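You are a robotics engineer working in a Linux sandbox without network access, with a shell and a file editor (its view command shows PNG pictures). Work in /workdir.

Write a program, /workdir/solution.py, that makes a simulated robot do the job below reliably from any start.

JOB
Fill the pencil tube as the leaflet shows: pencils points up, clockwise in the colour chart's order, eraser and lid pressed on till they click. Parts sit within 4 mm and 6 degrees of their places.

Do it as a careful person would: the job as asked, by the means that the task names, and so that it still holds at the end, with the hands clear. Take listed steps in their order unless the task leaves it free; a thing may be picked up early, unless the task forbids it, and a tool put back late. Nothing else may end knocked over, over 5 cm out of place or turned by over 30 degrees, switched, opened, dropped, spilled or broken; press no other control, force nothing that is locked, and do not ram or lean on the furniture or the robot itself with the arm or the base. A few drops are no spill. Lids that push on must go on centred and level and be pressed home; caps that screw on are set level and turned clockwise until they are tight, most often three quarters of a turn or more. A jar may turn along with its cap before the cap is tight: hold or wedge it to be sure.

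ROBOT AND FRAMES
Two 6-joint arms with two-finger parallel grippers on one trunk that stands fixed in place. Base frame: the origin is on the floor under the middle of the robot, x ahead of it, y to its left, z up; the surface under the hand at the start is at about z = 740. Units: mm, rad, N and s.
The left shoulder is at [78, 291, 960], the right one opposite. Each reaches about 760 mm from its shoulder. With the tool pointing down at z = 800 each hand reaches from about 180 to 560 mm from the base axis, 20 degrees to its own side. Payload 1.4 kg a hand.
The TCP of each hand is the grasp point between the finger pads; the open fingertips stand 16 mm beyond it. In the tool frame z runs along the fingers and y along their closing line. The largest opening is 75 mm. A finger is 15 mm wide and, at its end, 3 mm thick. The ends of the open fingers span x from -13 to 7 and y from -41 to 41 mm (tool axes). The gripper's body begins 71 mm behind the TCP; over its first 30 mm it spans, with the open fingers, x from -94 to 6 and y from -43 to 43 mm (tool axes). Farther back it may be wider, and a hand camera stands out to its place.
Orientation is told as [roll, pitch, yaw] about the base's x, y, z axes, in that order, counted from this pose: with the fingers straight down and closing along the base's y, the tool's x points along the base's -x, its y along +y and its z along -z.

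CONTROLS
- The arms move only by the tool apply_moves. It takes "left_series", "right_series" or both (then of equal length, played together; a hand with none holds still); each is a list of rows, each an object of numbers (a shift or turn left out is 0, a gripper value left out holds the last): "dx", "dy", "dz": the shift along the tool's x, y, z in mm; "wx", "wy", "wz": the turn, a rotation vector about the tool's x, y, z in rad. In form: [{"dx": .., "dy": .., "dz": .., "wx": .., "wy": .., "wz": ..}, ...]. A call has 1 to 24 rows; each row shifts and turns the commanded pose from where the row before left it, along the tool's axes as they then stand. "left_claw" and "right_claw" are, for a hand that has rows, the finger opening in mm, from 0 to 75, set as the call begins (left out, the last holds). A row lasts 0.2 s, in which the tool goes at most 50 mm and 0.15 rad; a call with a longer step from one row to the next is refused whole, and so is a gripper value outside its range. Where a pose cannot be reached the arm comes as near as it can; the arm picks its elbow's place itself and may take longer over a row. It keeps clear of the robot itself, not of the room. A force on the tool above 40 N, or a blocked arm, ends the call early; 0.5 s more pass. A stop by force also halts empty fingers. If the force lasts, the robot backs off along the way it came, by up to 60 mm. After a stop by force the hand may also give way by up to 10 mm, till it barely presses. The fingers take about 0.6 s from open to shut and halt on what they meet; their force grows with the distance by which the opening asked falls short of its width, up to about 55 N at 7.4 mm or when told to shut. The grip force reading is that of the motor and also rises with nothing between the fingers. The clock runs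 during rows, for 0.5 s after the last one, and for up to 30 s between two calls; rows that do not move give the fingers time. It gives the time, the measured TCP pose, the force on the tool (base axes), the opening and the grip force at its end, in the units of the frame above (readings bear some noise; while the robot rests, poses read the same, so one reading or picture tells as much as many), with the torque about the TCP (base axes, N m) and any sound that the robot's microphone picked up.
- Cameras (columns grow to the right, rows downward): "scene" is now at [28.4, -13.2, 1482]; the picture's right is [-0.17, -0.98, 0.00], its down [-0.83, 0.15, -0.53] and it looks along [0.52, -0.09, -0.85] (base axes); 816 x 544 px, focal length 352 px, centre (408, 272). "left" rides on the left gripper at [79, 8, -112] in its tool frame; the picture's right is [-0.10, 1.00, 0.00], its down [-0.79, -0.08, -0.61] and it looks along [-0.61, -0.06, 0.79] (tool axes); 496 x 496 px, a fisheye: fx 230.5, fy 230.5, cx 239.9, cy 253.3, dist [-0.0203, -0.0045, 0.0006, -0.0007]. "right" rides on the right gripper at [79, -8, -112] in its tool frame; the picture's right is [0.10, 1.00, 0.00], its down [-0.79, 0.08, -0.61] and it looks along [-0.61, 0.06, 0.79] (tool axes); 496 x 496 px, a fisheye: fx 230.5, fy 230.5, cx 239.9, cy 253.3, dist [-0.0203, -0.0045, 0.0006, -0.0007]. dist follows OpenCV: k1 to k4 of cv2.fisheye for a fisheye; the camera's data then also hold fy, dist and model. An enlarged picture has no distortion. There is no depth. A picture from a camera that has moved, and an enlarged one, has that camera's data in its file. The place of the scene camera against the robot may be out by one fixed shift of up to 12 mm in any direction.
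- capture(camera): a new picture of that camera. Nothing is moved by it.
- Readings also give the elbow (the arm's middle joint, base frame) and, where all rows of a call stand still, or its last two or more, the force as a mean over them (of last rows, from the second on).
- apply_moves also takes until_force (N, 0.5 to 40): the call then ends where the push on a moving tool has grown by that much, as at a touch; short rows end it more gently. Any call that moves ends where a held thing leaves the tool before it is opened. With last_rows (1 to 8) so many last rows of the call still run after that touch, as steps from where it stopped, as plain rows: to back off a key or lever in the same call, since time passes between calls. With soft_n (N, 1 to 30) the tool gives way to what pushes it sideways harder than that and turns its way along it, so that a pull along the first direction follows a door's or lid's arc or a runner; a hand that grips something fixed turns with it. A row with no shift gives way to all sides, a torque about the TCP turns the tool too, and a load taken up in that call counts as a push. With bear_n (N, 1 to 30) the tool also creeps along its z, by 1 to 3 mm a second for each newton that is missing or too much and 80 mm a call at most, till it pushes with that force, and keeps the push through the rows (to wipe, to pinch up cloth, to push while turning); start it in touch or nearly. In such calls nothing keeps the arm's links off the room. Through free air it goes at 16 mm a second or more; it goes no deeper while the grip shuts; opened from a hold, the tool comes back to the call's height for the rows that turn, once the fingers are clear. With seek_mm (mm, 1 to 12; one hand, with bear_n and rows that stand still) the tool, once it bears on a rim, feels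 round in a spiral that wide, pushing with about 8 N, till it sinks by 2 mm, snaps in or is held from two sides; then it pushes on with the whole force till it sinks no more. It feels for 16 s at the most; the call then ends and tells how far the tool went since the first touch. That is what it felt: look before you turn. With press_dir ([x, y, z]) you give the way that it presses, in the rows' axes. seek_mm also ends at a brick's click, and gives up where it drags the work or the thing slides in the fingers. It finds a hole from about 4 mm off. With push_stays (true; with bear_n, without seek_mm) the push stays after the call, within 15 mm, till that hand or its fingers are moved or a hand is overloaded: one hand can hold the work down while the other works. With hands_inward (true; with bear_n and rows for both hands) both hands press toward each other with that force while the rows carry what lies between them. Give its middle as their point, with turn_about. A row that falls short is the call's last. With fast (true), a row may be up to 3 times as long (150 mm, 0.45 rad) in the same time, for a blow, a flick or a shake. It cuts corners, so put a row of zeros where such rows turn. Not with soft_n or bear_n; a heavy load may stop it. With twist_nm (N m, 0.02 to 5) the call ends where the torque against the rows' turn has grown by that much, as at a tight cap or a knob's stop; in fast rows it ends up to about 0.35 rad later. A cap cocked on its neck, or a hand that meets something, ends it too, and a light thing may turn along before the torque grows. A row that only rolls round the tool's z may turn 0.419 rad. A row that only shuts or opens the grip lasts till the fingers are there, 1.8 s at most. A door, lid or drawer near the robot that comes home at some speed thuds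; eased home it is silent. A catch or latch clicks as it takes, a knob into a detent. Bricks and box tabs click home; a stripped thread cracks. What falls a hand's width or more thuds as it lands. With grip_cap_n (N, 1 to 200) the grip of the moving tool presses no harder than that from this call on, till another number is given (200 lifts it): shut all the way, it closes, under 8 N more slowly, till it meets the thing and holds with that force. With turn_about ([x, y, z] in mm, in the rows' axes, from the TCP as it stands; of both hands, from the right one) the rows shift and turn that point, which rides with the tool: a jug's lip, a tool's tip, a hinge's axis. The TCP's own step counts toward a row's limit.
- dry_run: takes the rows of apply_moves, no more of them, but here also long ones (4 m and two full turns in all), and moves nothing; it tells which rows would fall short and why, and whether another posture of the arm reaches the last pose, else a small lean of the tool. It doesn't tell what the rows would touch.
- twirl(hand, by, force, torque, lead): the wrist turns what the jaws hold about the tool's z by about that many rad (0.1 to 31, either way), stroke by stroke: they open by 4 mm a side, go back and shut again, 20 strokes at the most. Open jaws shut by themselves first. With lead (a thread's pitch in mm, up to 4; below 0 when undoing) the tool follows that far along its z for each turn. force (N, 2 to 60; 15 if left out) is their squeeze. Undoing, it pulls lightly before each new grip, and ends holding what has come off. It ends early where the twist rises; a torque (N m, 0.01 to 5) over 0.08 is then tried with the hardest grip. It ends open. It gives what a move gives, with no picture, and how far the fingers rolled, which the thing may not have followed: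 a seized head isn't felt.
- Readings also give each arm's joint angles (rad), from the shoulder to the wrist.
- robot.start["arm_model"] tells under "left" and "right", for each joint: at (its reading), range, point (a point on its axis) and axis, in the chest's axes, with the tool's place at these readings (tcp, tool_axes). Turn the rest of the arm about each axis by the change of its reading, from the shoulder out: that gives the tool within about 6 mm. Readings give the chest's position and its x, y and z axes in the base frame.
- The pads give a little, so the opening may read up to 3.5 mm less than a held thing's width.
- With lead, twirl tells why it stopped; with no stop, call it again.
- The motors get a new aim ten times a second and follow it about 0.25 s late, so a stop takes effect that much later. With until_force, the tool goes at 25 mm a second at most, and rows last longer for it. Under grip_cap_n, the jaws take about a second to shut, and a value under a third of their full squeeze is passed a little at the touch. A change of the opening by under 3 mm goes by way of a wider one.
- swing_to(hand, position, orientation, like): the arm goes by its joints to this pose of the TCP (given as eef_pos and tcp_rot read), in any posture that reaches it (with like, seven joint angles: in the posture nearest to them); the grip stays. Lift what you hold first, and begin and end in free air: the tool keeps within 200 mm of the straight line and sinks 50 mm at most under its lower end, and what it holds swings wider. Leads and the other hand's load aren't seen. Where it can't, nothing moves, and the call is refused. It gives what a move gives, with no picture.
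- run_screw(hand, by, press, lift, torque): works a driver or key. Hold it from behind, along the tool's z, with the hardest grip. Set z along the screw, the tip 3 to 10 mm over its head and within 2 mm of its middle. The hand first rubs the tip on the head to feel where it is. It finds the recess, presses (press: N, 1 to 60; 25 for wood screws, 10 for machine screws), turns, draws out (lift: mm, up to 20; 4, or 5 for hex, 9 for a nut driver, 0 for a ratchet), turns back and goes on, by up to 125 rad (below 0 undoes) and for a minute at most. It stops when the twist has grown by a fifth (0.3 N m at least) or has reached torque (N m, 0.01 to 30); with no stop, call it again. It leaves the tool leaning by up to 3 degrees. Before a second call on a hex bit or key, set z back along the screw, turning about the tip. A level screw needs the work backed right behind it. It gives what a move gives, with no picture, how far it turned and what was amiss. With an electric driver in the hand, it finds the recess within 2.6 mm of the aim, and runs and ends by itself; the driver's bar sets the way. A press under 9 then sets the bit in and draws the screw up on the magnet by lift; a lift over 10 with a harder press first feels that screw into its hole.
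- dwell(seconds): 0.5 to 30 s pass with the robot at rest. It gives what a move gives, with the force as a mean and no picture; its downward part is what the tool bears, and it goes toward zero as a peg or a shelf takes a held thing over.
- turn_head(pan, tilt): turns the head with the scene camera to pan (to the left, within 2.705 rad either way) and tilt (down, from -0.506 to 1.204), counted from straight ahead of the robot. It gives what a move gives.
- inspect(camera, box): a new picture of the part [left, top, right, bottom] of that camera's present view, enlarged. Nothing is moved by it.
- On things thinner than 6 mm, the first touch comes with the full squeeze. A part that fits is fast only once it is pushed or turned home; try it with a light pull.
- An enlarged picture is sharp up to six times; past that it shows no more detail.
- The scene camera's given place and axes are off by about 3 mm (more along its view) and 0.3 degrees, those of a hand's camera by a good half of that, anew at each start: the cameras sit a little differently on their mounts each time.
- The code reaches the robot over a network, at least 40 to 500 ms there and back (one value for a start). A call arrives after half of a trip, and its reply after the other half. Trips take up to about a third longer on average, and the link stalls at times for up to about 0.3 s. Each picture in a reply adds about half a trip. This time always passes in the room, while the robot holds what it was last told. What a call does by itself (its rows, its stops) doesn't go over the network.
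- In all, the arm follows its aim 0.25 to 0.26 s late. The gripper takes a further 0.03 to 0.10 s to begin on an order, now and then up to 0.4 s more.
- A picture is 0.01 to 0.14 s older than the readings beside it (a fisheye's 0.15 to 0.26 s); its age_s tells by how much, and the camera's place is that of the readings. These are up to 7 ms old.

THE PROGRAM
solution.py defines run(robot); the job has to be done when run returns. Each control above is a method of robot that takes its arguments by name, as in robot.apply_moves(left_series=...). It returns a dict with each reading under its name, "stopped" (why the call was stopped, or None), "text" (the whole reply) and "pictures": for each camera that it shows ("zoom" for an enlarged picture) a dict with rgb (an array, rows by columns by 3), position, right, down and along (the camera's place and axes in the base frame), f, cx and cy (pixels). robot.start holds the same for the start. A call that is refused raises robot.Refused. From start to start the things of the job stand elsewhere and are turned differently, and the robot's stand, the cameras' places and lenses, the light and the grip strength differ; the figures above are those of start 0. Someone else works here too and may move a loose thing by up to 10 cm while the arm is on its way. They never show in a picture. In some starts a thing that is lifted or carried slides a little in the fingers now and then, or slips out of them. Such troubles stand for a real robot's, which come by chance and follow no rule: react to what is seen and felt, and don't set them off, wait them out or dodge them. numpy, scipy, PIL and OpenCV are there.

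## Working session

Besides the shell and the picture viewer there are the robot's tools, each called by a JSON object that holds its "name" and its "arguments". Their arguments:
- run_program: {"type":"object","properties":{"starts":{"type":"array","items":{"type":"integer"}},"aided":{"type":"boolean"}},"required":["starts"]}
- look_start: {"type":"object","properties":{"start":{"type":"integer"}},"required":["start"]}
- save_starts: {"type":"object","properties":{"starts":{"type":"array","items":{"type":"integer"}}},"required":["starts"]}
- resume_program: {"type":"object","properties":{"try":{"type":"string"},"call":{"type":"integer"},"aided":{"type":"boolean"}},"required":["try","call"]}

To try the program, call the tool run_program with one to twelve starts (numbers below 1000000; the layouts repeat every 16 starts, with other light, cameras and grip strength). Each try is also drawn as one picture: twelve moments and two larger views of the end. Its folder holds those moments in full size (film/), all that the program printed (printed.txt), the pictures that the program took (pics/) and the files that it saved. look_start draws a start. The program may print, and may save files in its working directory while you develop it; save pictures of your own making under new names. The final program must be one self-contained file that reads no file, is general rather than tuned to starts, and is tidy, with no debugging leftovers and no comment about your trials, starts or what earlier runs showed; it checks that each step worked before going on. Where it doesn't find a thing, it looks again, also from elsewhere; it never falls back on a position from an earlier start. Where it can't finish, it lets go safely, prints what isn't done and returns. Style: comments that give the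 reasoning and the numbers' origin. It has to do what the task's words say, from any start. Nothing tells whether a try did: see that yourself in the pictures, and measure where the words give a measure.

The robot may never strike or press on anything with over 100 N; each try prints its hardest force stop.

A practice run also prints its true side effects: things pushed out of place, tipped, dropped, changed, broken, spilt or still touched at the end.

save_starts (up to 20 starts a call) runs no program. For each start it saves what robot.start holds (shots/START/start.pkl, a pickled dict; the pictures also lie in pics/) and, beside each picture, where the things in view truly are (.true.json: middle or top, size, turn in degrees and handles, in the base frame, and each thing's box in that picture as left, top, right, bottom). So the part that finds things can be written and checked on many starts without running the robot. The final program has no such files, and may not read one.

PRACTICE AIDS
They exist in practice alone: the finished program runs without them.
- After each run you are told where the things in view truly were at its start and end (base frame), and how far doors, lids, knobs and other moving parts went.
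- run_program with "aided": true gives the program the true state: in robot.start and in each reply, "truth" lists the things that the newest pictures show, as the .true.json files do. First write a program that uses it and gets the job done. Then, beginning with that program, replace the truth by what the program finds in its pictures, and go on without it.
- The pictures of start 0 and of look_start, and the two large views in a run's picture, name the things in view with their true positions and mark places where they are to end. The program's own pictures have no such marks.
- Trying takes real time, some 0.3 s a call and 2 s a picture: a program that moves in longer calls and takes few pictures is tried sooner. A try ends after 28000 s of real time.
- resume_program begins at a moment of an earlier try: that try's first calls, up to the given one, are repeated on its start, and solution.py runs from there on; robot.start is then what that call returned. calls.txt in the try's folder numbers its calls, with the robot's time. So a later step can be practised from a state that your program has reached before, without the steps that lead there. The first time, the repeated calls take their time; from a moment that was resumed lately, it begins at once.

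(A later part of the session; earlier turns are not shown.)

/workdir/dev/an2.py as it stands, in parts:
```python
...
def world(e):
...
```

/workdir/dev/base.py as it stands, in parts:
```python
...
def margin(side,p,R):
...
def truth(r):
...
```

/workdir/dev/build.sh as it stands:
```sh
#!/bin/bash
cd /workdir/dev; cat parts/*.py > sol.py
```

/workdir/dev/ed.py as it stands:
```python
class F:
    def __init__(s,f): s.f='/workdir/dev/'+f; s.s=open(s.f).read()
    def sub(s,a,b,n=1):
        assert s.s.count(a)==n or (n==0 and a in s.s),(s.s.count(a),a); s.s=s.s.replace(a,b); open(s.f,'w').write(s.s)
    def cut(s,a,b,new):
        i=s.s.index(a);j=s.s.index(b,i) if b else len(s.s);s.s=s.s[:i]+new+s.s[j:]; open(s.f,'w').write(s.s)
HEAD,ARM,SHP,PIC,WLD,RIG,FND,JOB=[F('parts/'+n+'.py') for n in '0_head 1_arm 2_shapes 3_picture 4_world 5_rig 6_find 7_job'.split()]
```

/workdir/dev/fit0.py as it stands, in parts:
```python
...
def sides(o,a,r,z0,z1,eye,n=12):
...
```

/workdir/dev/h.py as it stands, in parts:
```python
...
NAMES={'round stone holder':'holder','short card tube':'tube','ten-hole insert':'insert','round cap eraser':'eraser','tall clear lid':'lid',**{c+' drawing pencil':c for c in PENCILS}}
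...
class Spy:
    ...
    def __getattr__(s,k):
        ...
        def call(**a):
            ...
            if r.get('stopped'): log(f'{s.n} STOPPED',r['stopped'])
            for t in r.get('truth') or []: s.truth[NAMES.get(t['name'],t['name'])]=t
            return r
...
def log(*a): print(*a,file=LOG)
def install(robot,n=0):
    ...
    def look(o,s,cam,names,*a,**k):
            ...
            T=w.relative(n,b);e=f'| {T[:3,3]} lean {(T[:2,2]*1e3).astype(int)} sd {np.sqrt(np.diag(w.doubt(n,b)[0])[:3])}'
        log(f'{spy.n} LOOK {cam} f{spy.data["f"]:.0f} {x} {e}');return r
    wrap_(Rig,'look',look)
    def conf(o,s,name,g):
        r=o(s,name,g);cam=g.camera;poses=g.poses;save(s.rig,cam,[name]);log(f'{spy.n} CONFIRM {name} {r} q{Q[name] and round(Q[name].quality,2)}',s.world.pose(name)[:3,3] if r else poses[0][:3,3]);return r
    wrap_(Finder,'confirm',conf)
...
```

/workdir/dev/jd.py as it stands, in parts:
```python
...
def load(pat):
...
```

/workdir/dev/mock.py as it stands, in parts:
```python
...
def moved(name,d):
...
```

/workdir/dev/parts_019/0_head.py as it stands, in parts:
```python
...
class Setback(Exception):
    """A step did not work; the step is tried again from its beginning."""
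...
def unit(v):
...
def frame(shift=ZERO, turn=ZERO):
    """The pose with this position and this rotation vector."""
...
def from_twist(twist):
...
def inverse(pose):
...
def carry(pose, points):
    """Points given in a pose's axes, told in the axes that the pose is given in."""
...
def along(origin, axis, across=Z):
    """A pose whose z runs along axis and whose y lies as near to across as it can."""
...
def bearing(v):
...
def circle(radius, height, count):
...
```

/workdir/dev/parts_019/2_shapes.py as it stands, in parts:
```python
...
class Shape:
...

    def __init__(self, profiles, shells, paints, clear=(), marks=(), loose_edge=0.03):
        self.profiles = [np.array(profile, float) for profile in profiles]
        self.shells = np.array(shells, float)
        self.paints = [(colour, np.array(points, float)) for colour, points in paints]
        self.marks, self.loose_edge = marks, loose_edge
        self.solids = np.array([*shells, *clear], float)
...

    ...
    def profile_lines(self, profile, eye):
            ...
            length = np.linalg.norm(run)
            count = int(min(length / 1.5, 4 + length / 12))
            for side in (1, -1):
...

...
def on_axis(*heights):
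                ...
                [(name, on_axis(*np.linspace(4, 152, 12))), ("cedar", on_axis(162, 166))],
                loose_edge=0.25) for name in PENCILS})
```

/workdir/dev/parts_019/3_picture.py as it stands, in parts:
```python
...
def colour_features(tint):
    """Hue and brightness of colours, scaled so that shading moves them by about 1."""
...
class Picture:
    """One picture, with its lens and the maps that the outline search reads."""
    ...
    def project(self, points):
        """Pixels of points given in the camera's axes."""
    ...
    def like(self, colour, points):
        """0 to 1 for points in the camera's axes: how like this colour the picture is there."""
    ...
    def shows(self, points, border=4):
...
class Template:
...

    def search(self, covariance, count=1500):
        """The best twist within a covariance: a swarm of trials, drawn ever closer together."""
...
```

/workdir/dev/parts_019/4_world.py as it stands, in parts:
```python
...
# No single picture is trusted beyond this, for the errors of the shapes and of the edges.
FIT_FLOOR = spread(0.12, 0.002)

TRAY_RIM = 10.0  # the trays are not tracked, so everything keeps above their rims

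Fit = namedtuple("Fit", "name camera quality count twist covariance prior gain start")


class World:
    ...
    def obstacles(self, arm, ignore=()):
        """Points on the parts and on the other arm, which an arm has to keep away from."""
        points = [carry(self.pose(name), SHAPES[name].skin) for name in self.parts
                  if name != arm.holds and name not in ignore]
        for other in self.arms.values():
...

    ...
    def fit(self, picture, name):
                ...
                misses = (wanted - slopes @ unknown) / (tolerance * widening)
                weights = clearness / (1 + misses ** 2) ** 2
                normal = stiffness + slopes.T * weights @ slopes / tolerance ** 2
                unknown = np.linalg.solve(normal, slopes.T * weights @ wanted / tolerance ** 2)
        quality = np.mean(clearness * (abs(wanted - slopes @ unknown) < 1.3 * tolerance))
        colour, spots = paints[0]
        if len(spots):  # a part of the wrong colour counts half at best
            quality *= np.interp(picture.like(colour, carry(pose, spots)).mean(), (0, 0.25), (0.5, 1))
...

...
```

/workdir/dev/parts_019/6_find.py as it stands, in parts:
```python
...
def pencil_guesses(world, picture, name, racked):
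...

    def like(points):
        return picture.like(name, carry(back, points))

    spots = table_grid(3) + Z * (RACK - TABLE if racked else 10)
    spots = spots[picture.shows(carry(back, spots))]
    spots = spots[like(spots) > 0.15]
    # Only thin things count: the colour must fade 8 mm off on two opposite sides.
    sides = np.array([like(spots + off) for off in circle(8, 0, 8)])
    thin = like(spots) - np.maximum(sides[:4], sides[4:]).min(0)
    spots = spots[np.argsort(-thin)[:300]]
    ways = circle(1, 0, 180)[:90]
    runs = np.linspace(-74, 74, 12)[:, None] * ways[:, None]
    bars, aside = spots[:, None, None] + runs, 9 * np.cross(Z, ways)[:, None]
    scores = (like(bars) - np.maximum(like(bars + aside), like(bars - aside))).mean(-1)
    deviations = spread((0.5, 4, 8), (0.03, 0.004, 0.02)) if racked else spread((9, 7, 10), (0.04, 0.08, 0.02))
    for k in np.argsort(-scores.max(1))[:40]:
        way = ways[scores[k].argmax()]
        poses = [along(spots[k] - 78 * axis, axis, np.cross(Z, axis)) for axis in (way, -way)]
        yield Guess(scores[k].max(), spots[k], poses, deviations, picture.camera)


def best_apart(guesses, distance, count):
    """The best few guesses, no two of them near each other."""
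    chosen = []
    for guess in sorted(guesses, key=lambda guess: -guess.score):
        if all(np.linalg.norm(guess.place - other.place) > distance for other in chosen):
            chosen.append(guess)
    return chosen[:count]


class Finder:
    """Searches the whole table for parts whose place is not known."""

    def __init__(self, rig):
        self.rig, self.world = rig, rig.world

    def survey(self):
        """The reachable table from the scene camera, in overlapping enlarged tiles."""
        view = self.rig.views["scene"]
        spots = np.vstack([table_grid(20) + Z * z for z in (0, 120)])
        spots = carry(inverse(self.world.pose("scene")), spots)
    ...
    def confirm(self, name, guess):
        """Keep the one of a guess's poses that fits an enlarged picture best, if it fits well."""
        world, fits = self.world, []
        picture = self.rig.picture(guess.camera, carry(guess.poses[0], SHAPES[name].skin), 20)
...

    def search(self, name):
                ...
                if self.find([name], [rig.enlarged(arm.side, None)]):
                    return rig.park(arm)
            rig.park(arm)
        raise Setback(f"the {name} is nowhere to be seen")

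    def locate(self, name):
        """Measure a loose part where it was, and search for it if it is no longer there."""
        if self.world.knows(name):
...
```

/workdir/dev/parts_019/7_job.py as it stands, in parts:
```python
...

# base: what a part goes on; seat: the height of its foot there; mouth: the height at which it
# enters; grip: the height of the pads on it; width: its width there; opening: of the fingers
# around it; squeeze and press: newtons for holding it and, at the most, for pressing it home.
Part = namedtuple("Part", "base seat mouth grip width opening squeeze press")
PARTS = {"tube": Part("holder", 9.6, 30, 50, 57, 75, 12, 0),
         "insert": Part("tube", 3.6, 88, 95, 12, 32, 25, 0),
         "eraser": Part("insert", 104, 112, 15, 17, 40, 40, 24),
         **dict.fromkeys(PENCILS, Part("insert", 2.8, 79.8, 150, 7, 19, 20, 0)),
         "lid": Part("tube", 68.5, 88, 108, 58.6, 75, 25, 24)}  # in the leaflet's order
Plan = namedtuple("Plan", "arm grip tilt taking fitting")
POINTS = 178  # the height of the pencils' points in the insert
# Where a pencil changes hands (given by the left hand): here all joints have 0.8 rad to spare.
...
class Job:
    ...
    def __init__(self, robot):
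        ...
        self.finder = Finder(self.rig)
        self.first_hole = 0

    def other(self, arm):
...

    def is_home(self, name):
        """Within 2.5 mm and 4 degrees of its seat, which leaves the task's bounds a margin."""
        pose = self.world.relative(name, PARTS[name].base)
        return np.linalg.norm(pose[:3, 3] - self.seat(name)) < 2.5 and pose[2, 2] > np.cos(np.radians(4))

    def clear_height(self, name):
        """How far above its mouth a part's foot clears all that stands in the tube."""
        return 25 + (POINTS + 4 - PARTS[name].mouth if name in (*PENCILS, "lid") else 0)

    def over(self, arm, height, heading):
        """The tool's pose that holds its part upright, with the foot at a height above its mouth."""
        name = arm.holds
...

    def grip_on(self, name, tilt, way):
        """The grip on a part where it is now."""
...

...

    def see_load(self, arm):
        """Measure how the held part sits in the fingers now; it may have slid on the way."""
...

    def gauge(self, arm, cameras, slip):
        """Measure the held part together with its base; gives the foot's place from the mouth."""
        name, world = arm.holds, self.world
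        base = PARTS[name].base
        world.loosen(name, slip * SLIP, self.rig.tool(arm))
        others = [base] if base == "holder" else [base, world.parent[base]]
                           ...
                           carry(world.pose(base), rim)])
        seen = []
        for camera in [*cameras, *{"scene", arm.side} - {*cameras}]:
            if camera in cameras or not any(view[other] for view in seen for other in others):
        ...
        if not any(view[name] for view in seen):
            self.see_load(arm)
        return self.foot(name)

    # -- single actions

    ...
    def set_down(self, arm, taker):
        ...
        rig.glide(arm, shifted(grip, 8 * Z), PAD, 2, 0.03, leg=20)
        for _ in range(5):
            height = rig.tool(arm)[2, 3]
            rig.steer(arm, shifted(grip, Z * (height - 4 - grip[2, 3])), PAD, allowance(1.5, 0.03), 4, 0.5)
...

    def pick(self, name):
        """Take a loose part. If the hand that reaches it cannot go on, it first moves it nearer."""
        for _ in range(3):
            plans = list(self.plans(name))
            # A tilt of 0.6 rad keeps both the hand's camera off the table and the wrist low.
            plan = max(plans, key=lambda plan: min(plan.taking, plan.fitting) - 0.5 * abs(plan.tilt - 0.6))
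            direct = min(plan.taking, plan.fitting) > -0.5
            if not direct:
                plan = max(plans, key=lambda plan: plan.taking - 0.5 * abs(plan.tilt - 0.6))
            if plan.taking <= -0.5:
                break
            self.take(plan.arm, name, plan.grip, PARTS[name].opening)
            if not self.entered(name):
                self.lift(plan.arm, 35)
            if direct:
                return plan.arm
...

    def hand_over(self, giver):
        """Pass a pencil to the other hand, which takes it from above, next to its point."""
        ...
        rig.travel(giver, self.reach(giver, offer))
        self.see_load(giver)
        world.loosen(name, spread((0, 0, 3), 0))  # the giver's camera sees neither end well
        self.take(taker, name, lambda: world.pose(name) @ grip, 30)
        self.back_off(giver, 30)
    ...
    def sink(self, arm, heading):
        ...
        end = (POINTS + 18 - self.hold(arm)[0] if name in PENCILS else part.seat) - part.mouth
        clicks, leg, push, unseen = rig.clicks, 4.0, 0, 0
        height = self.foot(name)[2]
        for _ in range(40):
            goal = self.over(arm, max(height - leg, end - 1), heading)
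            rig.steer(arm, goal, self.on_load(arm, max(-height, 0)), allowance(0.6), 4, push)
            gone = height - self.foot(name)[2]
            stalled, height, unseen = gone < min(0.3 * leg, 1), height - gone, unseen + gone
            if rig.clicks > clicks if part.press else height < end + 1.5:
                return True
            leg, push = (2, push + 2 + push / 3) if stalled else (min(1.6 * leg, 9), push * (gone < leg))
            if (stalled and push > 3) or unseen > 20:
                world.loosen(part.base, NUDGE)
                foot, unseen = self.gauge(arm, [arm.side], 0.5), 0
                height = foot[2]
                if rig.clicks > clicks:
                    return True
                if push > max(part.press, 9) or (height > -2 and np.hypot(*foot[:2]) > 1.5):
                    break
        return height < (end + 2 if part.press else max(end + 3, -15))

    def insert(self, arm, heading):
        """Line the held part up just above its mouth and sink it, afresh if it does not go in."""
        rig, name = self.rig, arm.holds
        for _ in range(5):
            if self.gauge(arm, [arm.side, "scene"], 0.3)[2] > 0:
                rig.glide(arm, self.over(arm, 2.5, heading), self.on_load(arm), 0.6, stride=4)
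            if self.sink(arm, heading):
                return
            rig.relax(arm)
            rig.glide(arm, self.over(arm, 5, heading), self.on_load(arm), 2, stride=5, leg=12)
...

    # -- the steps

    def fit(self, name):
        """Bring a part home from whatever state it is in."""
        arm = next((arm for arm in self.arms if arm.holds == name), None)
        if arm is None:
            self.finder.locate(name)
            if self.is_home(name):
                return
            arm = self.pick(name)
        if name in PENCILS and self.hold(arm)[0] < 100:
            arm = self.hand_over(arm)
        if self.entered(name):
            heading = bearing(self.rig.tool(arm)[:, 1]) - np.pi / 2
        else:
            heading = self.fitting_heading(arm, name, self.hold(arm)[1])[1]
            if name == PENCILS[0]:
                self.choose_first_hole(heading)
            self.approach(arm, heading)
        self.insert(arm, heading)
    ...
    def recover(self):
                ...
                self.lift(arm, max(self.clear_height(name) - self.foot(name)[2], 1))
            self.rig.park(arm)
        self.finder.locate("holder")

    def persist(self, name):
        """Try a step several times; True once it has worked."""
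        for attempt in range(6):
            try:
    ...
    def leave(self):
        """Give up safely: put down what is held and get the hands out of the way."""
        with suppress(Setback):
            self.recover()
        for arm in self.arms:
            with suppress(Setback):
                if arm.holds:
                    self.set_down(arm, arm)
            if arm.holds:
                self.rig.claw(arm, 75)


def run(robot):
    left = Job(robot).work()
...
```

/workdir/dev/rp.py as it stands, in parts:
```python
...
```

```bash
cd /workdir/dev; export OMP_NUM_THREADS=1; python - <<'E'
from ed import *
SHP.sub('''    """

    def __init__(self, profiles, shells, paints, clear=(), marks=(), loose_edge=0.03):''','''    loose_edge: by how much the true outline may be wider or narrower all round
    pitch:    the distance between the points on long flanks
    """

    def __init__(self, profiles, shells, paints, clear=(), marks=(), loose_edge=0.03, pitch=12):''')
SHP.sub("self.marks, self.loose_edge = marks, loose_edge","self.marks, self.loose_edge, self.pitch = marks, loose_edge, pitch")
SHP.sub("4 + length / 12))","4 + length / self.pitch))")
SHP.sub("loose_edge=0.25) for","loose_edge=0.25, pitch=7) for")
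WLD.sub('''                weights = clearness / (1 + misses ** 2) ** 2
''','''                weights = clearness / (1 + misses ** 2) ** 2
                weights /= 1 + weights.sum() / FREE_POINTS
''')
WLD.sub('''FIT_FLOOR = spread(0.12, 0.002)
''','''FIT_FLOOR = spread(0.12, 0.002)
# Neighbouring edge points err alike, so a whole outline counts as so many free points at most.
FREE_POINTS = 16
''')
WLD.sub("if len(spots):  # a part of the wrong colour counts half at best","if len(spots) and self.parent[name] is None:  # a loose thing may be mistaken for another")
E
./build.sh; cat > t4.py <<'E'
from rp import *
for F in(1e9,32,16,8):
    sol.FREE_POINTS=F;out=[]
    for run,n in[('019_start12',625),('019_start12',634),('019_start12',645),('019_start12',665),('019_start12',616),('019_start12',409),('019_start12',418),('019_start12',1346)]:
        cam,names,pic,w0,w=get(run,n);nm=names[0];f=w0.fit(pic,nm)
        out.append(f'{n}: q{f.quality:.2f}/{f.count} d{np.linalg.norm(f.twist[:3]):.1f} sd{np.sqrt(np.trace(f.covariance[:3,:3])):.1f}')
    print(F,*out,sep=' | ')
E
python t4.py
```

```text
1000000000.0 | 625: q0.90/48 d7.7 sd1.5 | 634: q0.91/35 d11.8 sd2.9 | 645: q0.89/34 d16.6 sd2.8 | 665: q0.88/39 d13.6 sd2.0 | 616: q0.84/55 d1.0 sd1.2 | 409: q0.83/26 d1.2 sd3.4 | 418: q0.60/26 d3.4 sd6.2 | 1346: q0.91/136 d3.0 sd0.6
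32 | 625: q0.94/46 d5.9 sd2.1 | 634: q0.84/36 d12.1 sd3.1 | 645: q0.91/32 d14.4 sd3.4 | 665: q0.73/41 d14.6 sd2.0 | 616: q0.84/55 d0.9 sd1.6 | 409: q0.83/26 d1.2 sd3.5 | 418: q0.64/26 d3.2 sd6.3 | 1346: q0.88/136 d2.1 sd0.9
16 | 625: q0.79/47 d6.1 sd2.3 | 634: q0.86/36 d12.1 sd4.2 | 645: q0.91/32 d14.4 sd3.6 | 665: q0.70/41 d14.2 sd2.1 | 616: q0.84/55 d0.9 sd1.8 | 409: q0.83/26 d1.2 sd3.5 | 418: q0.67/26 d3.0 sd6.5 | 1346: q0.88/136 d1.8 sd1.0
8 | 625: q0.69/48 d6.8 sd2.5 | 634: q0.88/34 d4.2 sd2.0 | 645: q0.95/32 d14.6 sd3.6 | 665: q0.62/40 d13.8 sd2.6 | 616: q0.85/55 d0.8 sd2.2 | 409: q0.83/26 d1.2 sd3.5 | 418: q0.69/27 d2.8 sd6.7 | 1346: q0.85/136 d1.5 sd1.1
```

```bash
cd /workdir/dev; export OMP_NUM_THREADS=1; cat > t5.py <<'E'
from rp import *
import collections
R=collections.defaultdict(list)
for run,n,l,cam,names,pic,w0,w in looks(['019_start7','019_start9','019_start1'],'',3):
    for nm in names[:2]:
        r=[]
        for F in(1e9,32,16):
            sol.FREE_POINTS=F;w1=pickle.loads(pickle.dumps(w0));w1.loosen(nm,FIT_FLOOR/2);f=w1.fit(pic,nm)
            r.append(f.quality if f else np.nan)
        R[('pencil' if nm in PENCILS else nm,'scene' if cam=='scene' else 'hand',w0.parent[nm] and w0.parent[nm].split()[-1])].append(r+[n])
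        if f and f.quality>.5: w0.accept(f)
for k,v in sorted(R.items(),key=str):
    v=np.array(v);ok=v[~np.isnan(v[:,0])]
    if len(ok): print(k,len(v),len(ok),'med',np.median(ok[:,:3],0).round(2),'min',ok[:,:3].min(0).round(2),int(ok[ok[:,2].argmin(),3]))
E
time python t5.py
```

```text
('eraser', 'hand', 'insert') 1 1 med [0.98 0.98 0.98] min [0.98 0.98 0.98] 148
('eraser', 'hand', 'tool') 2 2 med [0.95 0.95 0.95] min [0.9 0.9 0.9] 135
('eraser', 'hand', None) 5 5 med [0.85 0.85 0.85] min [0.84 0.79 0.79] 138
('eraser', 'scene', 'insert') 1 1 med [0.93 0.93 0.93] min [0.93 0.93 0.93] 161
('eraser', 'scene', None) 1 1 med [0.93 0.93 0.96] min [0.93 0.93 0.96] 132
('holder', 'hand', None) 4 4 med [0.69 0.69 0.68] min [0.6  0.61 0.59] 38
('holder', 'scene', None) 6 6 med [0.86 0.84 0.84] min [0.81 0.79 0.78] 69
('insert', 'hand', 'tool') 9 9 med [0.89 0.89 0.88] min [0.82 0.82 0.82] 112
('insert', 'hand', 'tube') 30 30 med [0.78 0.79 0.77] min [0.39 0.42 0.41] 647
('insert', 'hand', None) 5 5 med [0.87 0.88 0.88] min [0.7  0.69 0.69] 71
('insert', 'scene', 'tool') 1 1 med [0.9  0.75 0.75] min [0.9  0.75 0.75] 106
('insert', 'scene', 'tube') 20 20 med [0.74 0.75 0.74] min [0.36 0.37 0.47] 867
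('lid', 'hand', 'tool') 4 4 med [0.91 0.91 0.91] min [0.87 0.88 0.88] 1044
('lid', 'hand', 'tube') 1 1 med [0.83 0.83 0.83] min [0.83 0.83 0.83] 1093
('lid', 'hand', None) 1 1 med [0.97 0.96 0.97] min [0.97 0.96 0.97] 1035
('pencil', 'hand', 'insert') 7 7 med [0.9  0.86 0.86] min [0.7 0.7 0.7] 1030
('pencil', 'hand', 'tool') 51 47 med [0.92 0.93 0.92] min [0.73 0.69 0.69] 647
('pencil', 'hand', None) 16 16 med [0.87 0.85 0.85] min [0.61 0.61 0.49] 162
('pencil', 'scene', 'insert') 11 11 med [0.91 0.91 0.91] min [0.8  0.82 0.82] 848
('pencil', 'scene', 'tool') 13 13 med [0.94 0.94 0.93] min [0.43 0.39 0.44] 617
('pencil', 'scene', None) 3 3 med [0.87 0.86 0.86] min [0.82 0.83 0.85] 379
('tube', 'hand', 'holder') 14 14 med [0.84 0.83 0.82] min [0.77 0.75 0.57] 160
('tube', 'hand', 'tool') 3 3 med [0.89 0.89 0.89] min [0.79 0.76 0.73] 40
('tube', 'hand', None) 3 3 med [0.84 0.83 0.83] min [0.79 0.79 0.78] 31
('tube', 'scene', 'holder') 2 2 med [0.94 0.94 0.94] min [0.9  0.9  0.91] 87
('tube', 'scene', 'tool') 1 1 med [1.   1.   0.99] min [1.   1.   0.99] 69
('tube', 'scene', None) 3 3 med [0.85 0.86 0.86] min [0.81 0.81 0.8 ] 27
real	1m20.604s
user	1m18.503s
sys	0m0.479s
```

```bash
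cd /workdir/dev; export OMP_NUM_THREADS=1; python - <<'E'
from ed import *
WLD.sub("FREE_POINTS = 16","FREE_POINTS = 32")
WLD.sub('''TRAY_RIM = 10.0  # the trays are not tracked, so everything keeps above their rims
''','''TRAY_RIM = 10.0  # the trays are not tracked, so everything keeps above their rims
# The front of the trunk's cross-beam, as far out as the robot keeps its hands from it.
TRUNK = np.array(list(itertools.product([115.0], range(-240, 241, 30), range(800, 961, 40))))
''')
WLD.sub('''        """Points on the parts and on the other arm, which an arm has to keep away from."""
        points = [carry(self.pose(name), SHAPES[name].skin) for name in self.parts
                  if name != arm.holds and name not in ignore]''','''        """Points on the trunk, the parts and the other arm, which an arm has to keep away from."""
        points = [TRUNK] + [carry(self.pose(name), SHAPES[name].skin) for name in self.parts
                            if name != arm.holds and name not in ignore]''')
FND.cut("    def like(points):","def best_apart",'''    def like(points):
        return picture.like(name, carry(back, points))

    def bar(points, way):
        aside = 9 * np.cross(Z, way)
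        return like(points) - np.maximum(like(points + aside), like(points - aside))

    spots = table_grid(3) + Z * (RACK - TABLE if racked else 10)
    spots = spots[picture.shows(carry(back, spots))]
    spots = spots[like(spots) > 0.15]
    # Only thin things count: the colour must fade on two opposite sides.
    thin = np.max([bar(spots, way) for way in circle(1, 0, 8)[:4]], axis=0)
    spots = spots[np.argsort(-thin)[:300]]
    ways = circle(1, 0, 180)[:90]
    runs = np.linspace(-74, 74, 12)[:, None] * ways[:, None]
    scores = bar(spots[:, None, None] + runs, ways[:, None]).mean(-1)
    paint = np.pad(np.ones(79), 6, constant_values=-1) / 79  # 157 mm of colour and none beyond
    deviations = spread((0.5, 4, 5), (0.03, 0.004, 0.02)) if racked else spread((9, 7, 8), (0.04, 0.08, 0.02))
    for k in np.argsort(-scores.max(1))[:40]:
        way = ways[scores[k].argmax()]
        line = spots[k] + np.arange(-168, 169, 2)[:, None] * way
        matches = np.convolve(bar(line, way) * picture.shows(carry(back, line)), paint, "same")
        middle = line[matches.argmax()]
        poses = [along(middle - 78 * axis, axis, np.cross(Z, axis)) for axis in (way, -way)]
        yield Guess(matches.max(), middle, poses, deviations, picture.camera)


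def pointed(picture, pose):
    """How far the stretch where a pencil's cone should be stands out from both its sides.

    That is 1.5 or more at a point, and 0.5 or less beyond a blunt end.
    """
    cone = carry(pose, np.array(on_axis(*range(159, 174))))
    aside = 4.5 * unit(np.cross(pose[:3, 2], cone))
    here, *sides = colour_features(picture.sample(picture.project(np.array([cone, cone + aside, cone - aside])))
                                   / picture.wood)
    return np.linalg.norm(sides - here, axis=-1).min(0).mean()


''')
FND.cut("        world, fits = self.world, []","    def search(self",'''        world, options = self.world, []
        skin = np.vstack([carry(pose, SHAPES[name].skin) for pose in guess.poses])
        picture = self.rig.picture(guess.camera, skin, 20)
        for pose in guess.poses:
            world.attach(name, None, pose, guess.deviations)
            fit = world.fit(picture, name)
            if fit:
                point = pointed(picture, fit.start @ from_twist(fit.twist)) if name in PENCILS else 0
                options.append((fit.quality + 0.3 * point, pose, fit))
        world.forget(name)
        if options:
            _, pose, fit = max(options, key=lambda option: option[0])
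            if fit.quality > SURE_FIT:
                world.attach(name, None, pose, guess.deviations)
                world.accept(fit)
        return world.knows(name)

''')
FND.cut('''        """Measure a loose part where it was''',None,'''        """Measure a loose part where it was, or else search for it. True if it has moved."""
        if self.world.knows(name):
            self.world.loosen(name, spread((1, 1, 0), 0), frame(self.world.pose(name)[:3, 3]))
            if self.rig.look("scene", [name])[name] is not False:
                return False
        self.search(name)
        return True
''')
JOB.cut("# base: what a part","Plan = ",'''# base: what a part goes on; seat: the height of its foot there; mouth: the height at which it
# enters; play: how far it can sit off centre; grip: the height of the pads on it; width: its
# width there; opening: of the fingers around it; squeeze and press: newtons for holding it
# and, at the most, for pressing it home (the eraser clicks at about 6 and the lid at 14).
Part = namedtuple("Part", "base seat mouth play grip width opening squeeze press")
PARTS = {"tube": Part("holder", 9.6, 30, 1.0, 50, 57, 75, 12, 0),
         "insert": Part("tube", 3.6, 88, 0.8, 95, 12, 32, 25, 0),
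         "eraser": Part("insert", 104, 112, 0.4, 15, 17, 40, 40, 24),
         **dict.fromkeys(PENCILS, Part("insert", 2.8, 79.8, 0.7, 150, 7, 19, 20, 0)),
         "lid": Part("tube", 68.5, 88, 0.4, 108, 58.6, 75, 25, 24)}  # in the leaflet's order
''')
JOB.sub("        self.first_hole = 0\n","        self.first_hole, self.pressed = 0, set()\n")
JOB.cut("    def is_home(self","    def clear_height",'''    def is_home(self, name):
        """Within 3 mm and 4 degrees of its seat, which leaves the task's bounds a margin.

        A pencil's height is seen to about 3 mm only; one that sticks does so far higher up.
        """
        pose = self.world.relative(name, PARTS[name].base)
        x, y, z = pose[:3, 3] - self.seat(name)
        return (np.hypot(x, y) < 3 and z < (7 if name in PENCILS else 3) and pose[2, 2] > np.cos(np.radians(4))
                and (name in self.pressed or not PARTS[name].press))

''')
JOB.sub('''    def grip_on(self''','''    def suits(self, arm):
        """Whether the job can go on from the hold that an arm has on its part."""
        name, (height, tilt) = arm.holds, self.hold(arm)
        if name in PENCILS and height < 100:
            return tilt > 0 and self.fitting_tilt(self.other(arm), name)[0] > HOPELESS
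        return self.entered(name) or self.fitting_heading(arm, name, tilt)[0] > HOPELESS

    def grip_on(self''')
JOB.sub("POINTS = 178","HOPELESS = -0.5  # merits of poses run from 1 (roomy) over 0 (touching) to -1 (out of reach)\nPOINTS = 178")
JOB.cut("    def see_load(self","    def gauge(",'''    def see_load(self, arm, cameras):
        """Measure how the held part sits in the fingers now; it may have slid on the way."""
        for widening in (2, 6):
            self.world.loosen(arm.holds, widening * SLIP, self.rig.tool(arm))
            if any(self.rig.look(camera, [arm.holds])[arm.holds] for camera in cameras):
                return
        raise Setback(f"the {arm.holds} is not seen in the hand")

''')
JOB.cut("        seen = []\n","    # -- single actions",'''        seen = {}
        for camera in dict.fromkeys([*cameras, arm.side, "scene"]):
            lost = not any(view[other] for view in seen.values() for other in others)
            if camera in cameras or lost or seen[arm.side][name] is False:
                seen[camera] = self.rig.look(camera, [name, *others], focus)
        if not any(view[other] for view in seen.values() for other in others):
            raise Setback(f"the {base} is not where it was")
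        # A part that is merely hidden keeps its estimate: its flanks alone would mislead.
        if not (any(view[name] for view in seen.values()) or self.entered(name)):
            if seen.get(arm.side, {}).get(name) is False:
                raise Setback(f"the {name} has slid in the fingers")
        return self.foot(name)

''')
JOB.sub('''        rig.park(arm)
        self.see_load(arm)
''','''        rig.park(arm)
        self.see_load(arm, [arm.side])
''')
JOB.cut("    def pick(self","    def hand_over",'''    def pick(self, name):
        """Take a loose part, if possible with a hold from which the job can go on."""
        plans = list(self.plans(name))
        direct = [plan for plan in plans if min(plan.taking, plan.fitting) > HOPELESS]
        # A tilt of 0.6 rad keeps both the hand's camera off the table and the wrist low.
        plan = max(direct or plans, key=lambda plan: (min(plan.taking, plan.fitting) if direct else plan.taking)
                   - 0.5 * abs(plan.tilt - 0.6))
        if plan.taking <= HOPELESS:
            raise Setback(f"no hand reaches the {name}")
        self.take(plan.arm, name, plan.grip, PARTS[name].opening)
        if not self.entered(name):
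            self.lift(plan.arm, 35)
        return plan.arm

''')
JOB.sub('''        self.see_load(giver)
        world.loosen(name, spread((0, 0, 3), 0))  # the giver's camera sees neither end well
''','''        self.see_load(giver, ["scene", giver.side])  # the giver's own camera sees it end on
''')
JOB.sub("        self.see_load(arm)\n",'        self.see_load(arm, [arm.side, "scene"])\n')
JOB.cut("        clicks, leg, push, unseen","    def insert(",'''        clicks, leg, push, unseen = rig.clicks, 4.0, 0, 0
        height = self.foot(name)[2]
        for _ in range(40):
            leg = min(leg, max((height - end) / 2, 3))
            goal = self.over(arm, max(height - leg, end - 1), heading)
            rig.steer(arm, goal, self.on_load(arm, max(-height, 0)), allowance(0.6), 4, push)
            gone = height - self.foot(name)[2]
            height, unseen = height - gone, unseen + gone
            if rig.clicks > clicks if part.press else height < end + 1.5:
                return True
            # Under a hard push the arm gives, which its readings show as way made.
            stalled = gone < min(0.3 * leg, 1) or push > 8 and part.press
            leg, push = (2, push + 2 + push / 3) if stalled else (np.clip(1.6 * gone, 2, 9), push * (gone < leg))
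            if (stalled and push > 3) or unseen > 20:
                world.loosen(part.base, NUDGE)
                foot, unseen = self.gauge(arm, [arm.side], 0.5), 0
                height = foot[2]
                if rig.clicks > clicks:
                    return True
                if push > max(part.press, 9) or (height > -2 and np.hypot(*foot[:2]) > 1.5):
                    break
        if part.press:  # a click between two calls goes unheard; then the full push vouches for it
            return push > part.press and height < end + 2
        return height < max(end + 3, -15)

''')
JOB.sub('''        for _ in range(5):
            if self.gauge''','''        for _ in range(4):
            if self.gauge''')
JOB.sub('''            if self.sink(arm, heading):
                return
''','''            if self.sink(arm, heading):
                return self.pressed.add(name)
''')
JOB.cut("        base = PARTS[name].base\n        rig.relax(arm)","    # -- the steps",'''        base, play = PARTS[name].base, PARTS[name].play
        rig.relax(arm)
        held = world.relative(name, base)
        seat, drop = frame(self.seat(name), Z * bearing(held[:, 0])), max(held[2, 3] - PARTS[name].seat, 0)
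        leeway = spread((play, play, 2 + min(drop, 4)), (play / 70, play / 70, 0.1))
        world.attach(name, base, world.pose(base) @ seat, leeway)
        self.back_off(arm, PARTS[name].opening)
        for other in {base, world.parent[base]} - {None, "holder"}:
            world.loosen(other, NUDGE)
        seen = rig.look(arm.side, [name, base])[name]
        rig.park(arm)
        seen = rig.look("scene", [name, base])[name] or seen
        if not seen:  # it may have stuck where it was let go
            world.attach(name, base, world.pose(base) @ held, spread((1, 1, 3 + drop / 2), (0.03, 0.03, 0.1)))
        if not (seen and self.is_home(name)):
            raise Setback(f"the {name} does not sit home")
        if name in PENCILS:  # its hole tells its place better than the pictures do
            world.attach(name, base, world.pose(base) @ seat, leeway)

''')
JOB.cut("    def fit(self, name)","        if name in PENCILS and self.hold(arm)[0] < 100:\n            arm = self.hand_over",'''    def fit(self, name):
        """Bring a part home from whatever state it is in, if need be by way of the table."""
        arm = next((arm for arm in self.arms if arm.holds == name), None)
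        for _ in range(4):
            if arm is None:
                self.finder.locate(name)
                if self.is_home(name):
                    return
                arm = self.pick(name)
            if self.suits(arm):
                break
            fitter = max(self.arms, key=lambda arm: self.fitting_tilt(arm, name)[0])
            self.set_down(arm, self.other(fitter) if name in PENCILS else fitter)
            arm = None
        else:
            raise Setback(f"no hand reaches both the {name} and the {PARTS[name].base}")
''')
JOB.sub('''            self.rig.park(arm)
        self.finder.locate("holder")
''','''            self.rig.park(arm)
        if self.finder.locate("holder") and self.world.parent.get("insert") == "tube":
            self.world.loosen("insert", spread(0, (0, 0, 0.15)))  # it may have been turned as well
''')
JOB.sub("for attempt in range(6):","for attempt in range(8):")
JOB.cut('        """Give up safely',"def run(",'''        """Give up safely: put down what is held and get the hands out of the way."""
        for _ in range(3):
            with suppress(Setback):
                self.recover()
            with suppress(Setback):
                for arm in self.arms:
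                    if arm.holds:
                        self.set_down(arm, arm)
                return


''')
E
./build.sh; cat > t6.py <<'E'
from rp import *
import glob,json
from PIL import Image
for run in ['019_start13','019_start9']:
    cam,names,pic,w0,w=get(run,28 if '13' in run else 26)
    F=sorted(glob.glob(f'../runs/{run}/pics/*zoom*.png'))
    G={n:[] for n in PENCILS}
    for f in F[:7]:
        d=json.load(open(f[:-4]+'.json'));d['rgb']=np.array(Image.open(f).convert('RGB'))
        if 'f' not in d: print(d.keys());break
        if d['f']>1000: continue
        p=Picture('scene',d,pic.wood)
        for n in PENCILS: G[n]+=pencil_guesses(w,p,n,True)
    for n in PENCILS:
        g=best_apart(G[n],16,2);T=w.pose(n);print(run,n,[(round(x.score,2),carry(inverse(T),x.place).round()) for x in g])
E
ls ../runs/019_start13/pics | head -8; python t6.py
```

```text
000_left.json
000_left.png
000_right.json
000_right.png
000_scene.json
000_scene.png
004_zoom.json
004_zoom.pngTraceback (most recent call last):
  File "/workdir/dev/t6.py", line 5, in <module>
    cam,names,pic,w0,w=get(run,28 if '13' in run else 26)
                       ~~~^^^^^^^^^^^^^^^^^^^^^^^^^^^^^^^
  File "/workdir/dev/show.py", line 4, in get
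    cam,names,d,wood,w0,w1=pickle.loads(zlib.decompress(open(glob.glob(f'/workdir/runs/{run}/L/{n:04d}.pkl')[0],'rb').read()))
                                                             ~~~~~~~~~~~~~~~~~~~~~~~~~~~~~~~~~~~~~~~~~~~~~~~^^^
IndexError: list index out of range
```

```bash
cd /workdir/dev; export OMP_NUM_THREADS=1; sed -i "s/get(run,28 if '13' in run else 26)/get(run,26 if '13' in run else 23)/" t6.py; sed -i "s/T=w.pose(n);print/T=w.pose(n) if w.knows(n) else np.eye(4);print/" t6.py; python t6.py 2>&1 | sed 's/np.float64//g; s/array//g' | cut -c1-130
```

```text
019_start13 red []
019_start13 orange []
019_start13 yellow []
019_start13 green []
019_start13 teal []
019_start13 blue []
019_start13 purple []
019_start13 pink []
019_start13 brown []
019_start13 black []
019_start9 red [((0.89), ([-0.,  2., 80.])), ((0.41), ([ -0.,  -2., -10.]))]
019_start9 orange [((0.88), ([-0.,  2., 79.]))]
019_start9 yellow [((0.94), ([-0.,  1., 80.])), ((0.14), ([  -0., -169.,   79.]))]
019_start9 green [((0.9), ([-0.,  2., 81.]))]
019_start9 teal [((0.92), ([-0.,  1., 80.]))]
019_start9 blue [((0.94), ([-0.,  2., 80.])), ((0.15), ([  0.,   2., -51.]))]
019_start9 purple [((0.89), ([-0.,  2., 80.]))]
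019_start9 pink [((0.73), ([ 0., -2., 80.])), ((0.15), ([   0., -109.,   79.]))]
019_start9 brown [((0.84), ([-0., -0., 80.])), ((0.62), ([-0., -0., 57.]))]
019_start9 black [((0.69), ([-0.,  1., 78.])), ((0.54), ([ -0.,   3., 101.]))]
```

```bash
cd /workdir/dev; export OMP_NUM_THREADS=1; sed -i "s/d\['f'\]>1000/d['f']>1200/; s/F\[:7\]/F[:8]/; s/,'019_start9'\]/]/" t6.py; python t6.py 2>&1 | sed 's/np.float64//g; s/array//g' | cut -c1-130; (python mock.py 9 -p red,yellow & python mock.py 0 -p red,yellow; wait) 2>&1 | cut -c1-250
```

```text
019_start13 red [((0.89), ([-0., -0., 79.])), ((0.62), ([-0.,  0., 44.]))]
019_start13 orange [((0.85), ([-0., -2., 79.])), ((0.49), ([-0., -2., 10.]))]
019_start13 yellow [((0.93), ([-0., -0., 96.])), ((0.72), ([ -0.,   0., 133.]))]
019_start13 green [((0.9), ([-0.,  1., 80.])), ((0.56), ([-0.,  1., 38.]))]
019_start13 teal [((0.92), ([-0.,  2., 79.])), ((0.44), ([-0.,  1., -5.]))]
019_start13 blue [((0.97), ([-0.,  0., 79.])), ((0.69), ([-0.,  0., 31.]))]
019_start13 purple [((0.88), ([-0., -2., 79.])), ((0.14), ([ -0., 100.,  80.]))]
019_start13 pink [((0.81), ([-0., -0., 79.])), ((0.54), ([-0.,  3., 62.]))]
019_start13 brown [((0.89), ([-0.,  2., 79.])), ((0.47), ([-0.,  1., 59.]))]
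019_start13 black [((0.65), ([-0.,  0., 77.])), ((0.4), ([-0., -2., 61.]))]
Traceback (most recent call last):
  File "/workdir/dev/h.py", line 70, in f
    ck(s);log(f'{spy.n} == {nm}',*[x for x in a if isinstance(x,(str,float,int))]);return o(s,*a,**k)
                                                                                          ~^^^^^^^^^^
  File "/workdir/dev/sol.py", line 1518, in approach
    self.gauge(arm, ["scene"] if top > 30 else [arm.side], 0)
    ~~~~~~~~~~^^^^^^^^^^^^^^^^^^^^^^^^^^^^^^^^^^^^^^^^^^^^^^^
  File "/workdir/dev/sol.py", line 1414, in gauge
    if camera in cameras or lost or seen[arm.side][name] is False:
                                    ~~~~^^^^^^^^^^
KeyError: 'right'

start 0 calls 170 t 14 missing [] gaps []
Traceback (most recent call last):
  File "/workdir/dev/h.py", line 70, in f
    ck(s);log(f'{spy.n} == {nm}',*[x for x in a if isinstance(x,(str,float,int))]);return o(s,*a,**k)
                                                                                          ~^^^^^^^^^^
  File "/workdir/dev/sol.py", line 1518, in approach
    self.gauge(arm, ["scene"] if top > 30 else [arm.side], 0)
    ~~~~~~~~~~^^^^^^^^^^^^^^^^^^^^^^^^^^^^^^^^^^^^^^^^^^^^^^^
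  File "/workdir/dev/sol.py", line 1414, in gauge
    if camera in cameras or lost or seen[arm.side][name] is False:
                                    ~~~~^^^^^^^^^^
KeyError: 'left'

start 9 calls 222 t 67 missing [] gaps []
```

```bash
cd /workdir/dev; export OMP_NUM_THREADS=1; python - <<'E'
from ed import *
JOB.cut("        seen = {}\n","    # -- single actions",'''        based = loaded = missed = False
        for camera in dict.fromkeys([*cameras, arm.side, "scene"]):
            if camera in cameras or not based or (missed and not loaded):
                seen = self.rig.look(camera, [name, *others], focus)
                based, loaded = based or any(seen[other] for other in others), loaded or seen[name]
                # A part that is merely hidden keeps its estimate: its flanks alone would mislead.
                missed = missed or (camera == arm.side and seen[name] is False)
        if not based:
            raise Setback(f"the {base} is not where it was")
        if missed and not (loaded or self.entered(name)):
            raise Setback(f"the {name} has slid in the fingers")
        return self.foot(name)

''')
E
./build.sh; (python mock.py 9 -p red,yellow & (python mock.py 0 -p red,yellow;python mock.py 5 -p red -e "moved('tube',[50,-60,0]),drop('red',[400,-300],2.5)"; python mock.py 11 -p red,black); wait) 2>&1 | cut -c1-250; grep -E "MOCK|==" /workdir/mock/9/log.txt | cut -c1-100 | tail -32 | tr '\n' ';'
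```

```text
297 The pencil tube is filled and closed.
start 0 calls 297 t 25 missing [] gaps []
26 tube: the right camera does not show the tube where it was
185 red: the right hand was stopped
326 The pencil tube is filled and closed.
start 5 calls 326 t 45 missing [] gaps []
293 The pencil tube is filled and closed.
start 11 calls 293 t 20 missing [] gaps []
378 The pencil tube is filled and closed.
start 9 calls 378 t 96 missing [] gaps []
144 == approach -0.8877442959562223;148 == insert -0.8877442959562223;151 == sink -0.8877442959562223;155 == release;163 == fit red;164 == take red 19;172 == set_down;MOCK set down red [338.7   1.2 745. ] [ 1. -0. -0.];191 == take red 19;202 == hand_over;204 == take red 30;219 == approach -0.7371308151969689;230 == insert -0.7371308151969689;233 == sink -0.7371308151969689;242 == release;250 == fit yellow;251 == take yellow 19;259 == set_down;MOCK set down yellow [339.8   0.9 743.8] [1. 0. 0.];278 == take yellow 19;289 == hand_over;291 == take yellow 30;306 == approach -0.8575968410075556;317 == insert -0.8575968410075556;320 == sink -0.8575968410075556;329 == release;337 == fit lid;338 == take lid 75;349 == approach -0.7377431211635961;360 == insert -0.7377431211635961;363 == sink -0.7377431211635961;370 == release;
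```

```bash
cd /workdir/dev; python - <<'E'
from ed import *
H=F('h.py')
H.sub("""        log(f'{spy.n} LOOK {cam}""","""        t=spy.truth.get(n)
        if t and w.knows(n) and t.get('n')==spy.n: e+=f' T{(np.array(t["centre"])-carry(w.pose(n),Z*SHAPES[n].height/2)).round().astype(int)}'
        log(f'{spy.n} LOOK {cam}""")
H.sub("spy","spy",0)
H.sub("s.truth[NAMES.get(t['name'],t['name'])]=t","s.truth[NAMES.get(t['name'],t['name'])]={**t,'n':s.n}")
H.sub("""f'{spy.n} CONFIRM {name} {r} q{Q[name] and round(Q[name].quality,2)}'""","""f'{spy.n} CONFIRM {name} {r} g{g.score:.2f}'""")
E
python mock.py 0 -p red | cut -c1-200
```

```text
239 The pencil tube is filled and closed.
start 0 calls 239 t 20 missing [] gaps []
```

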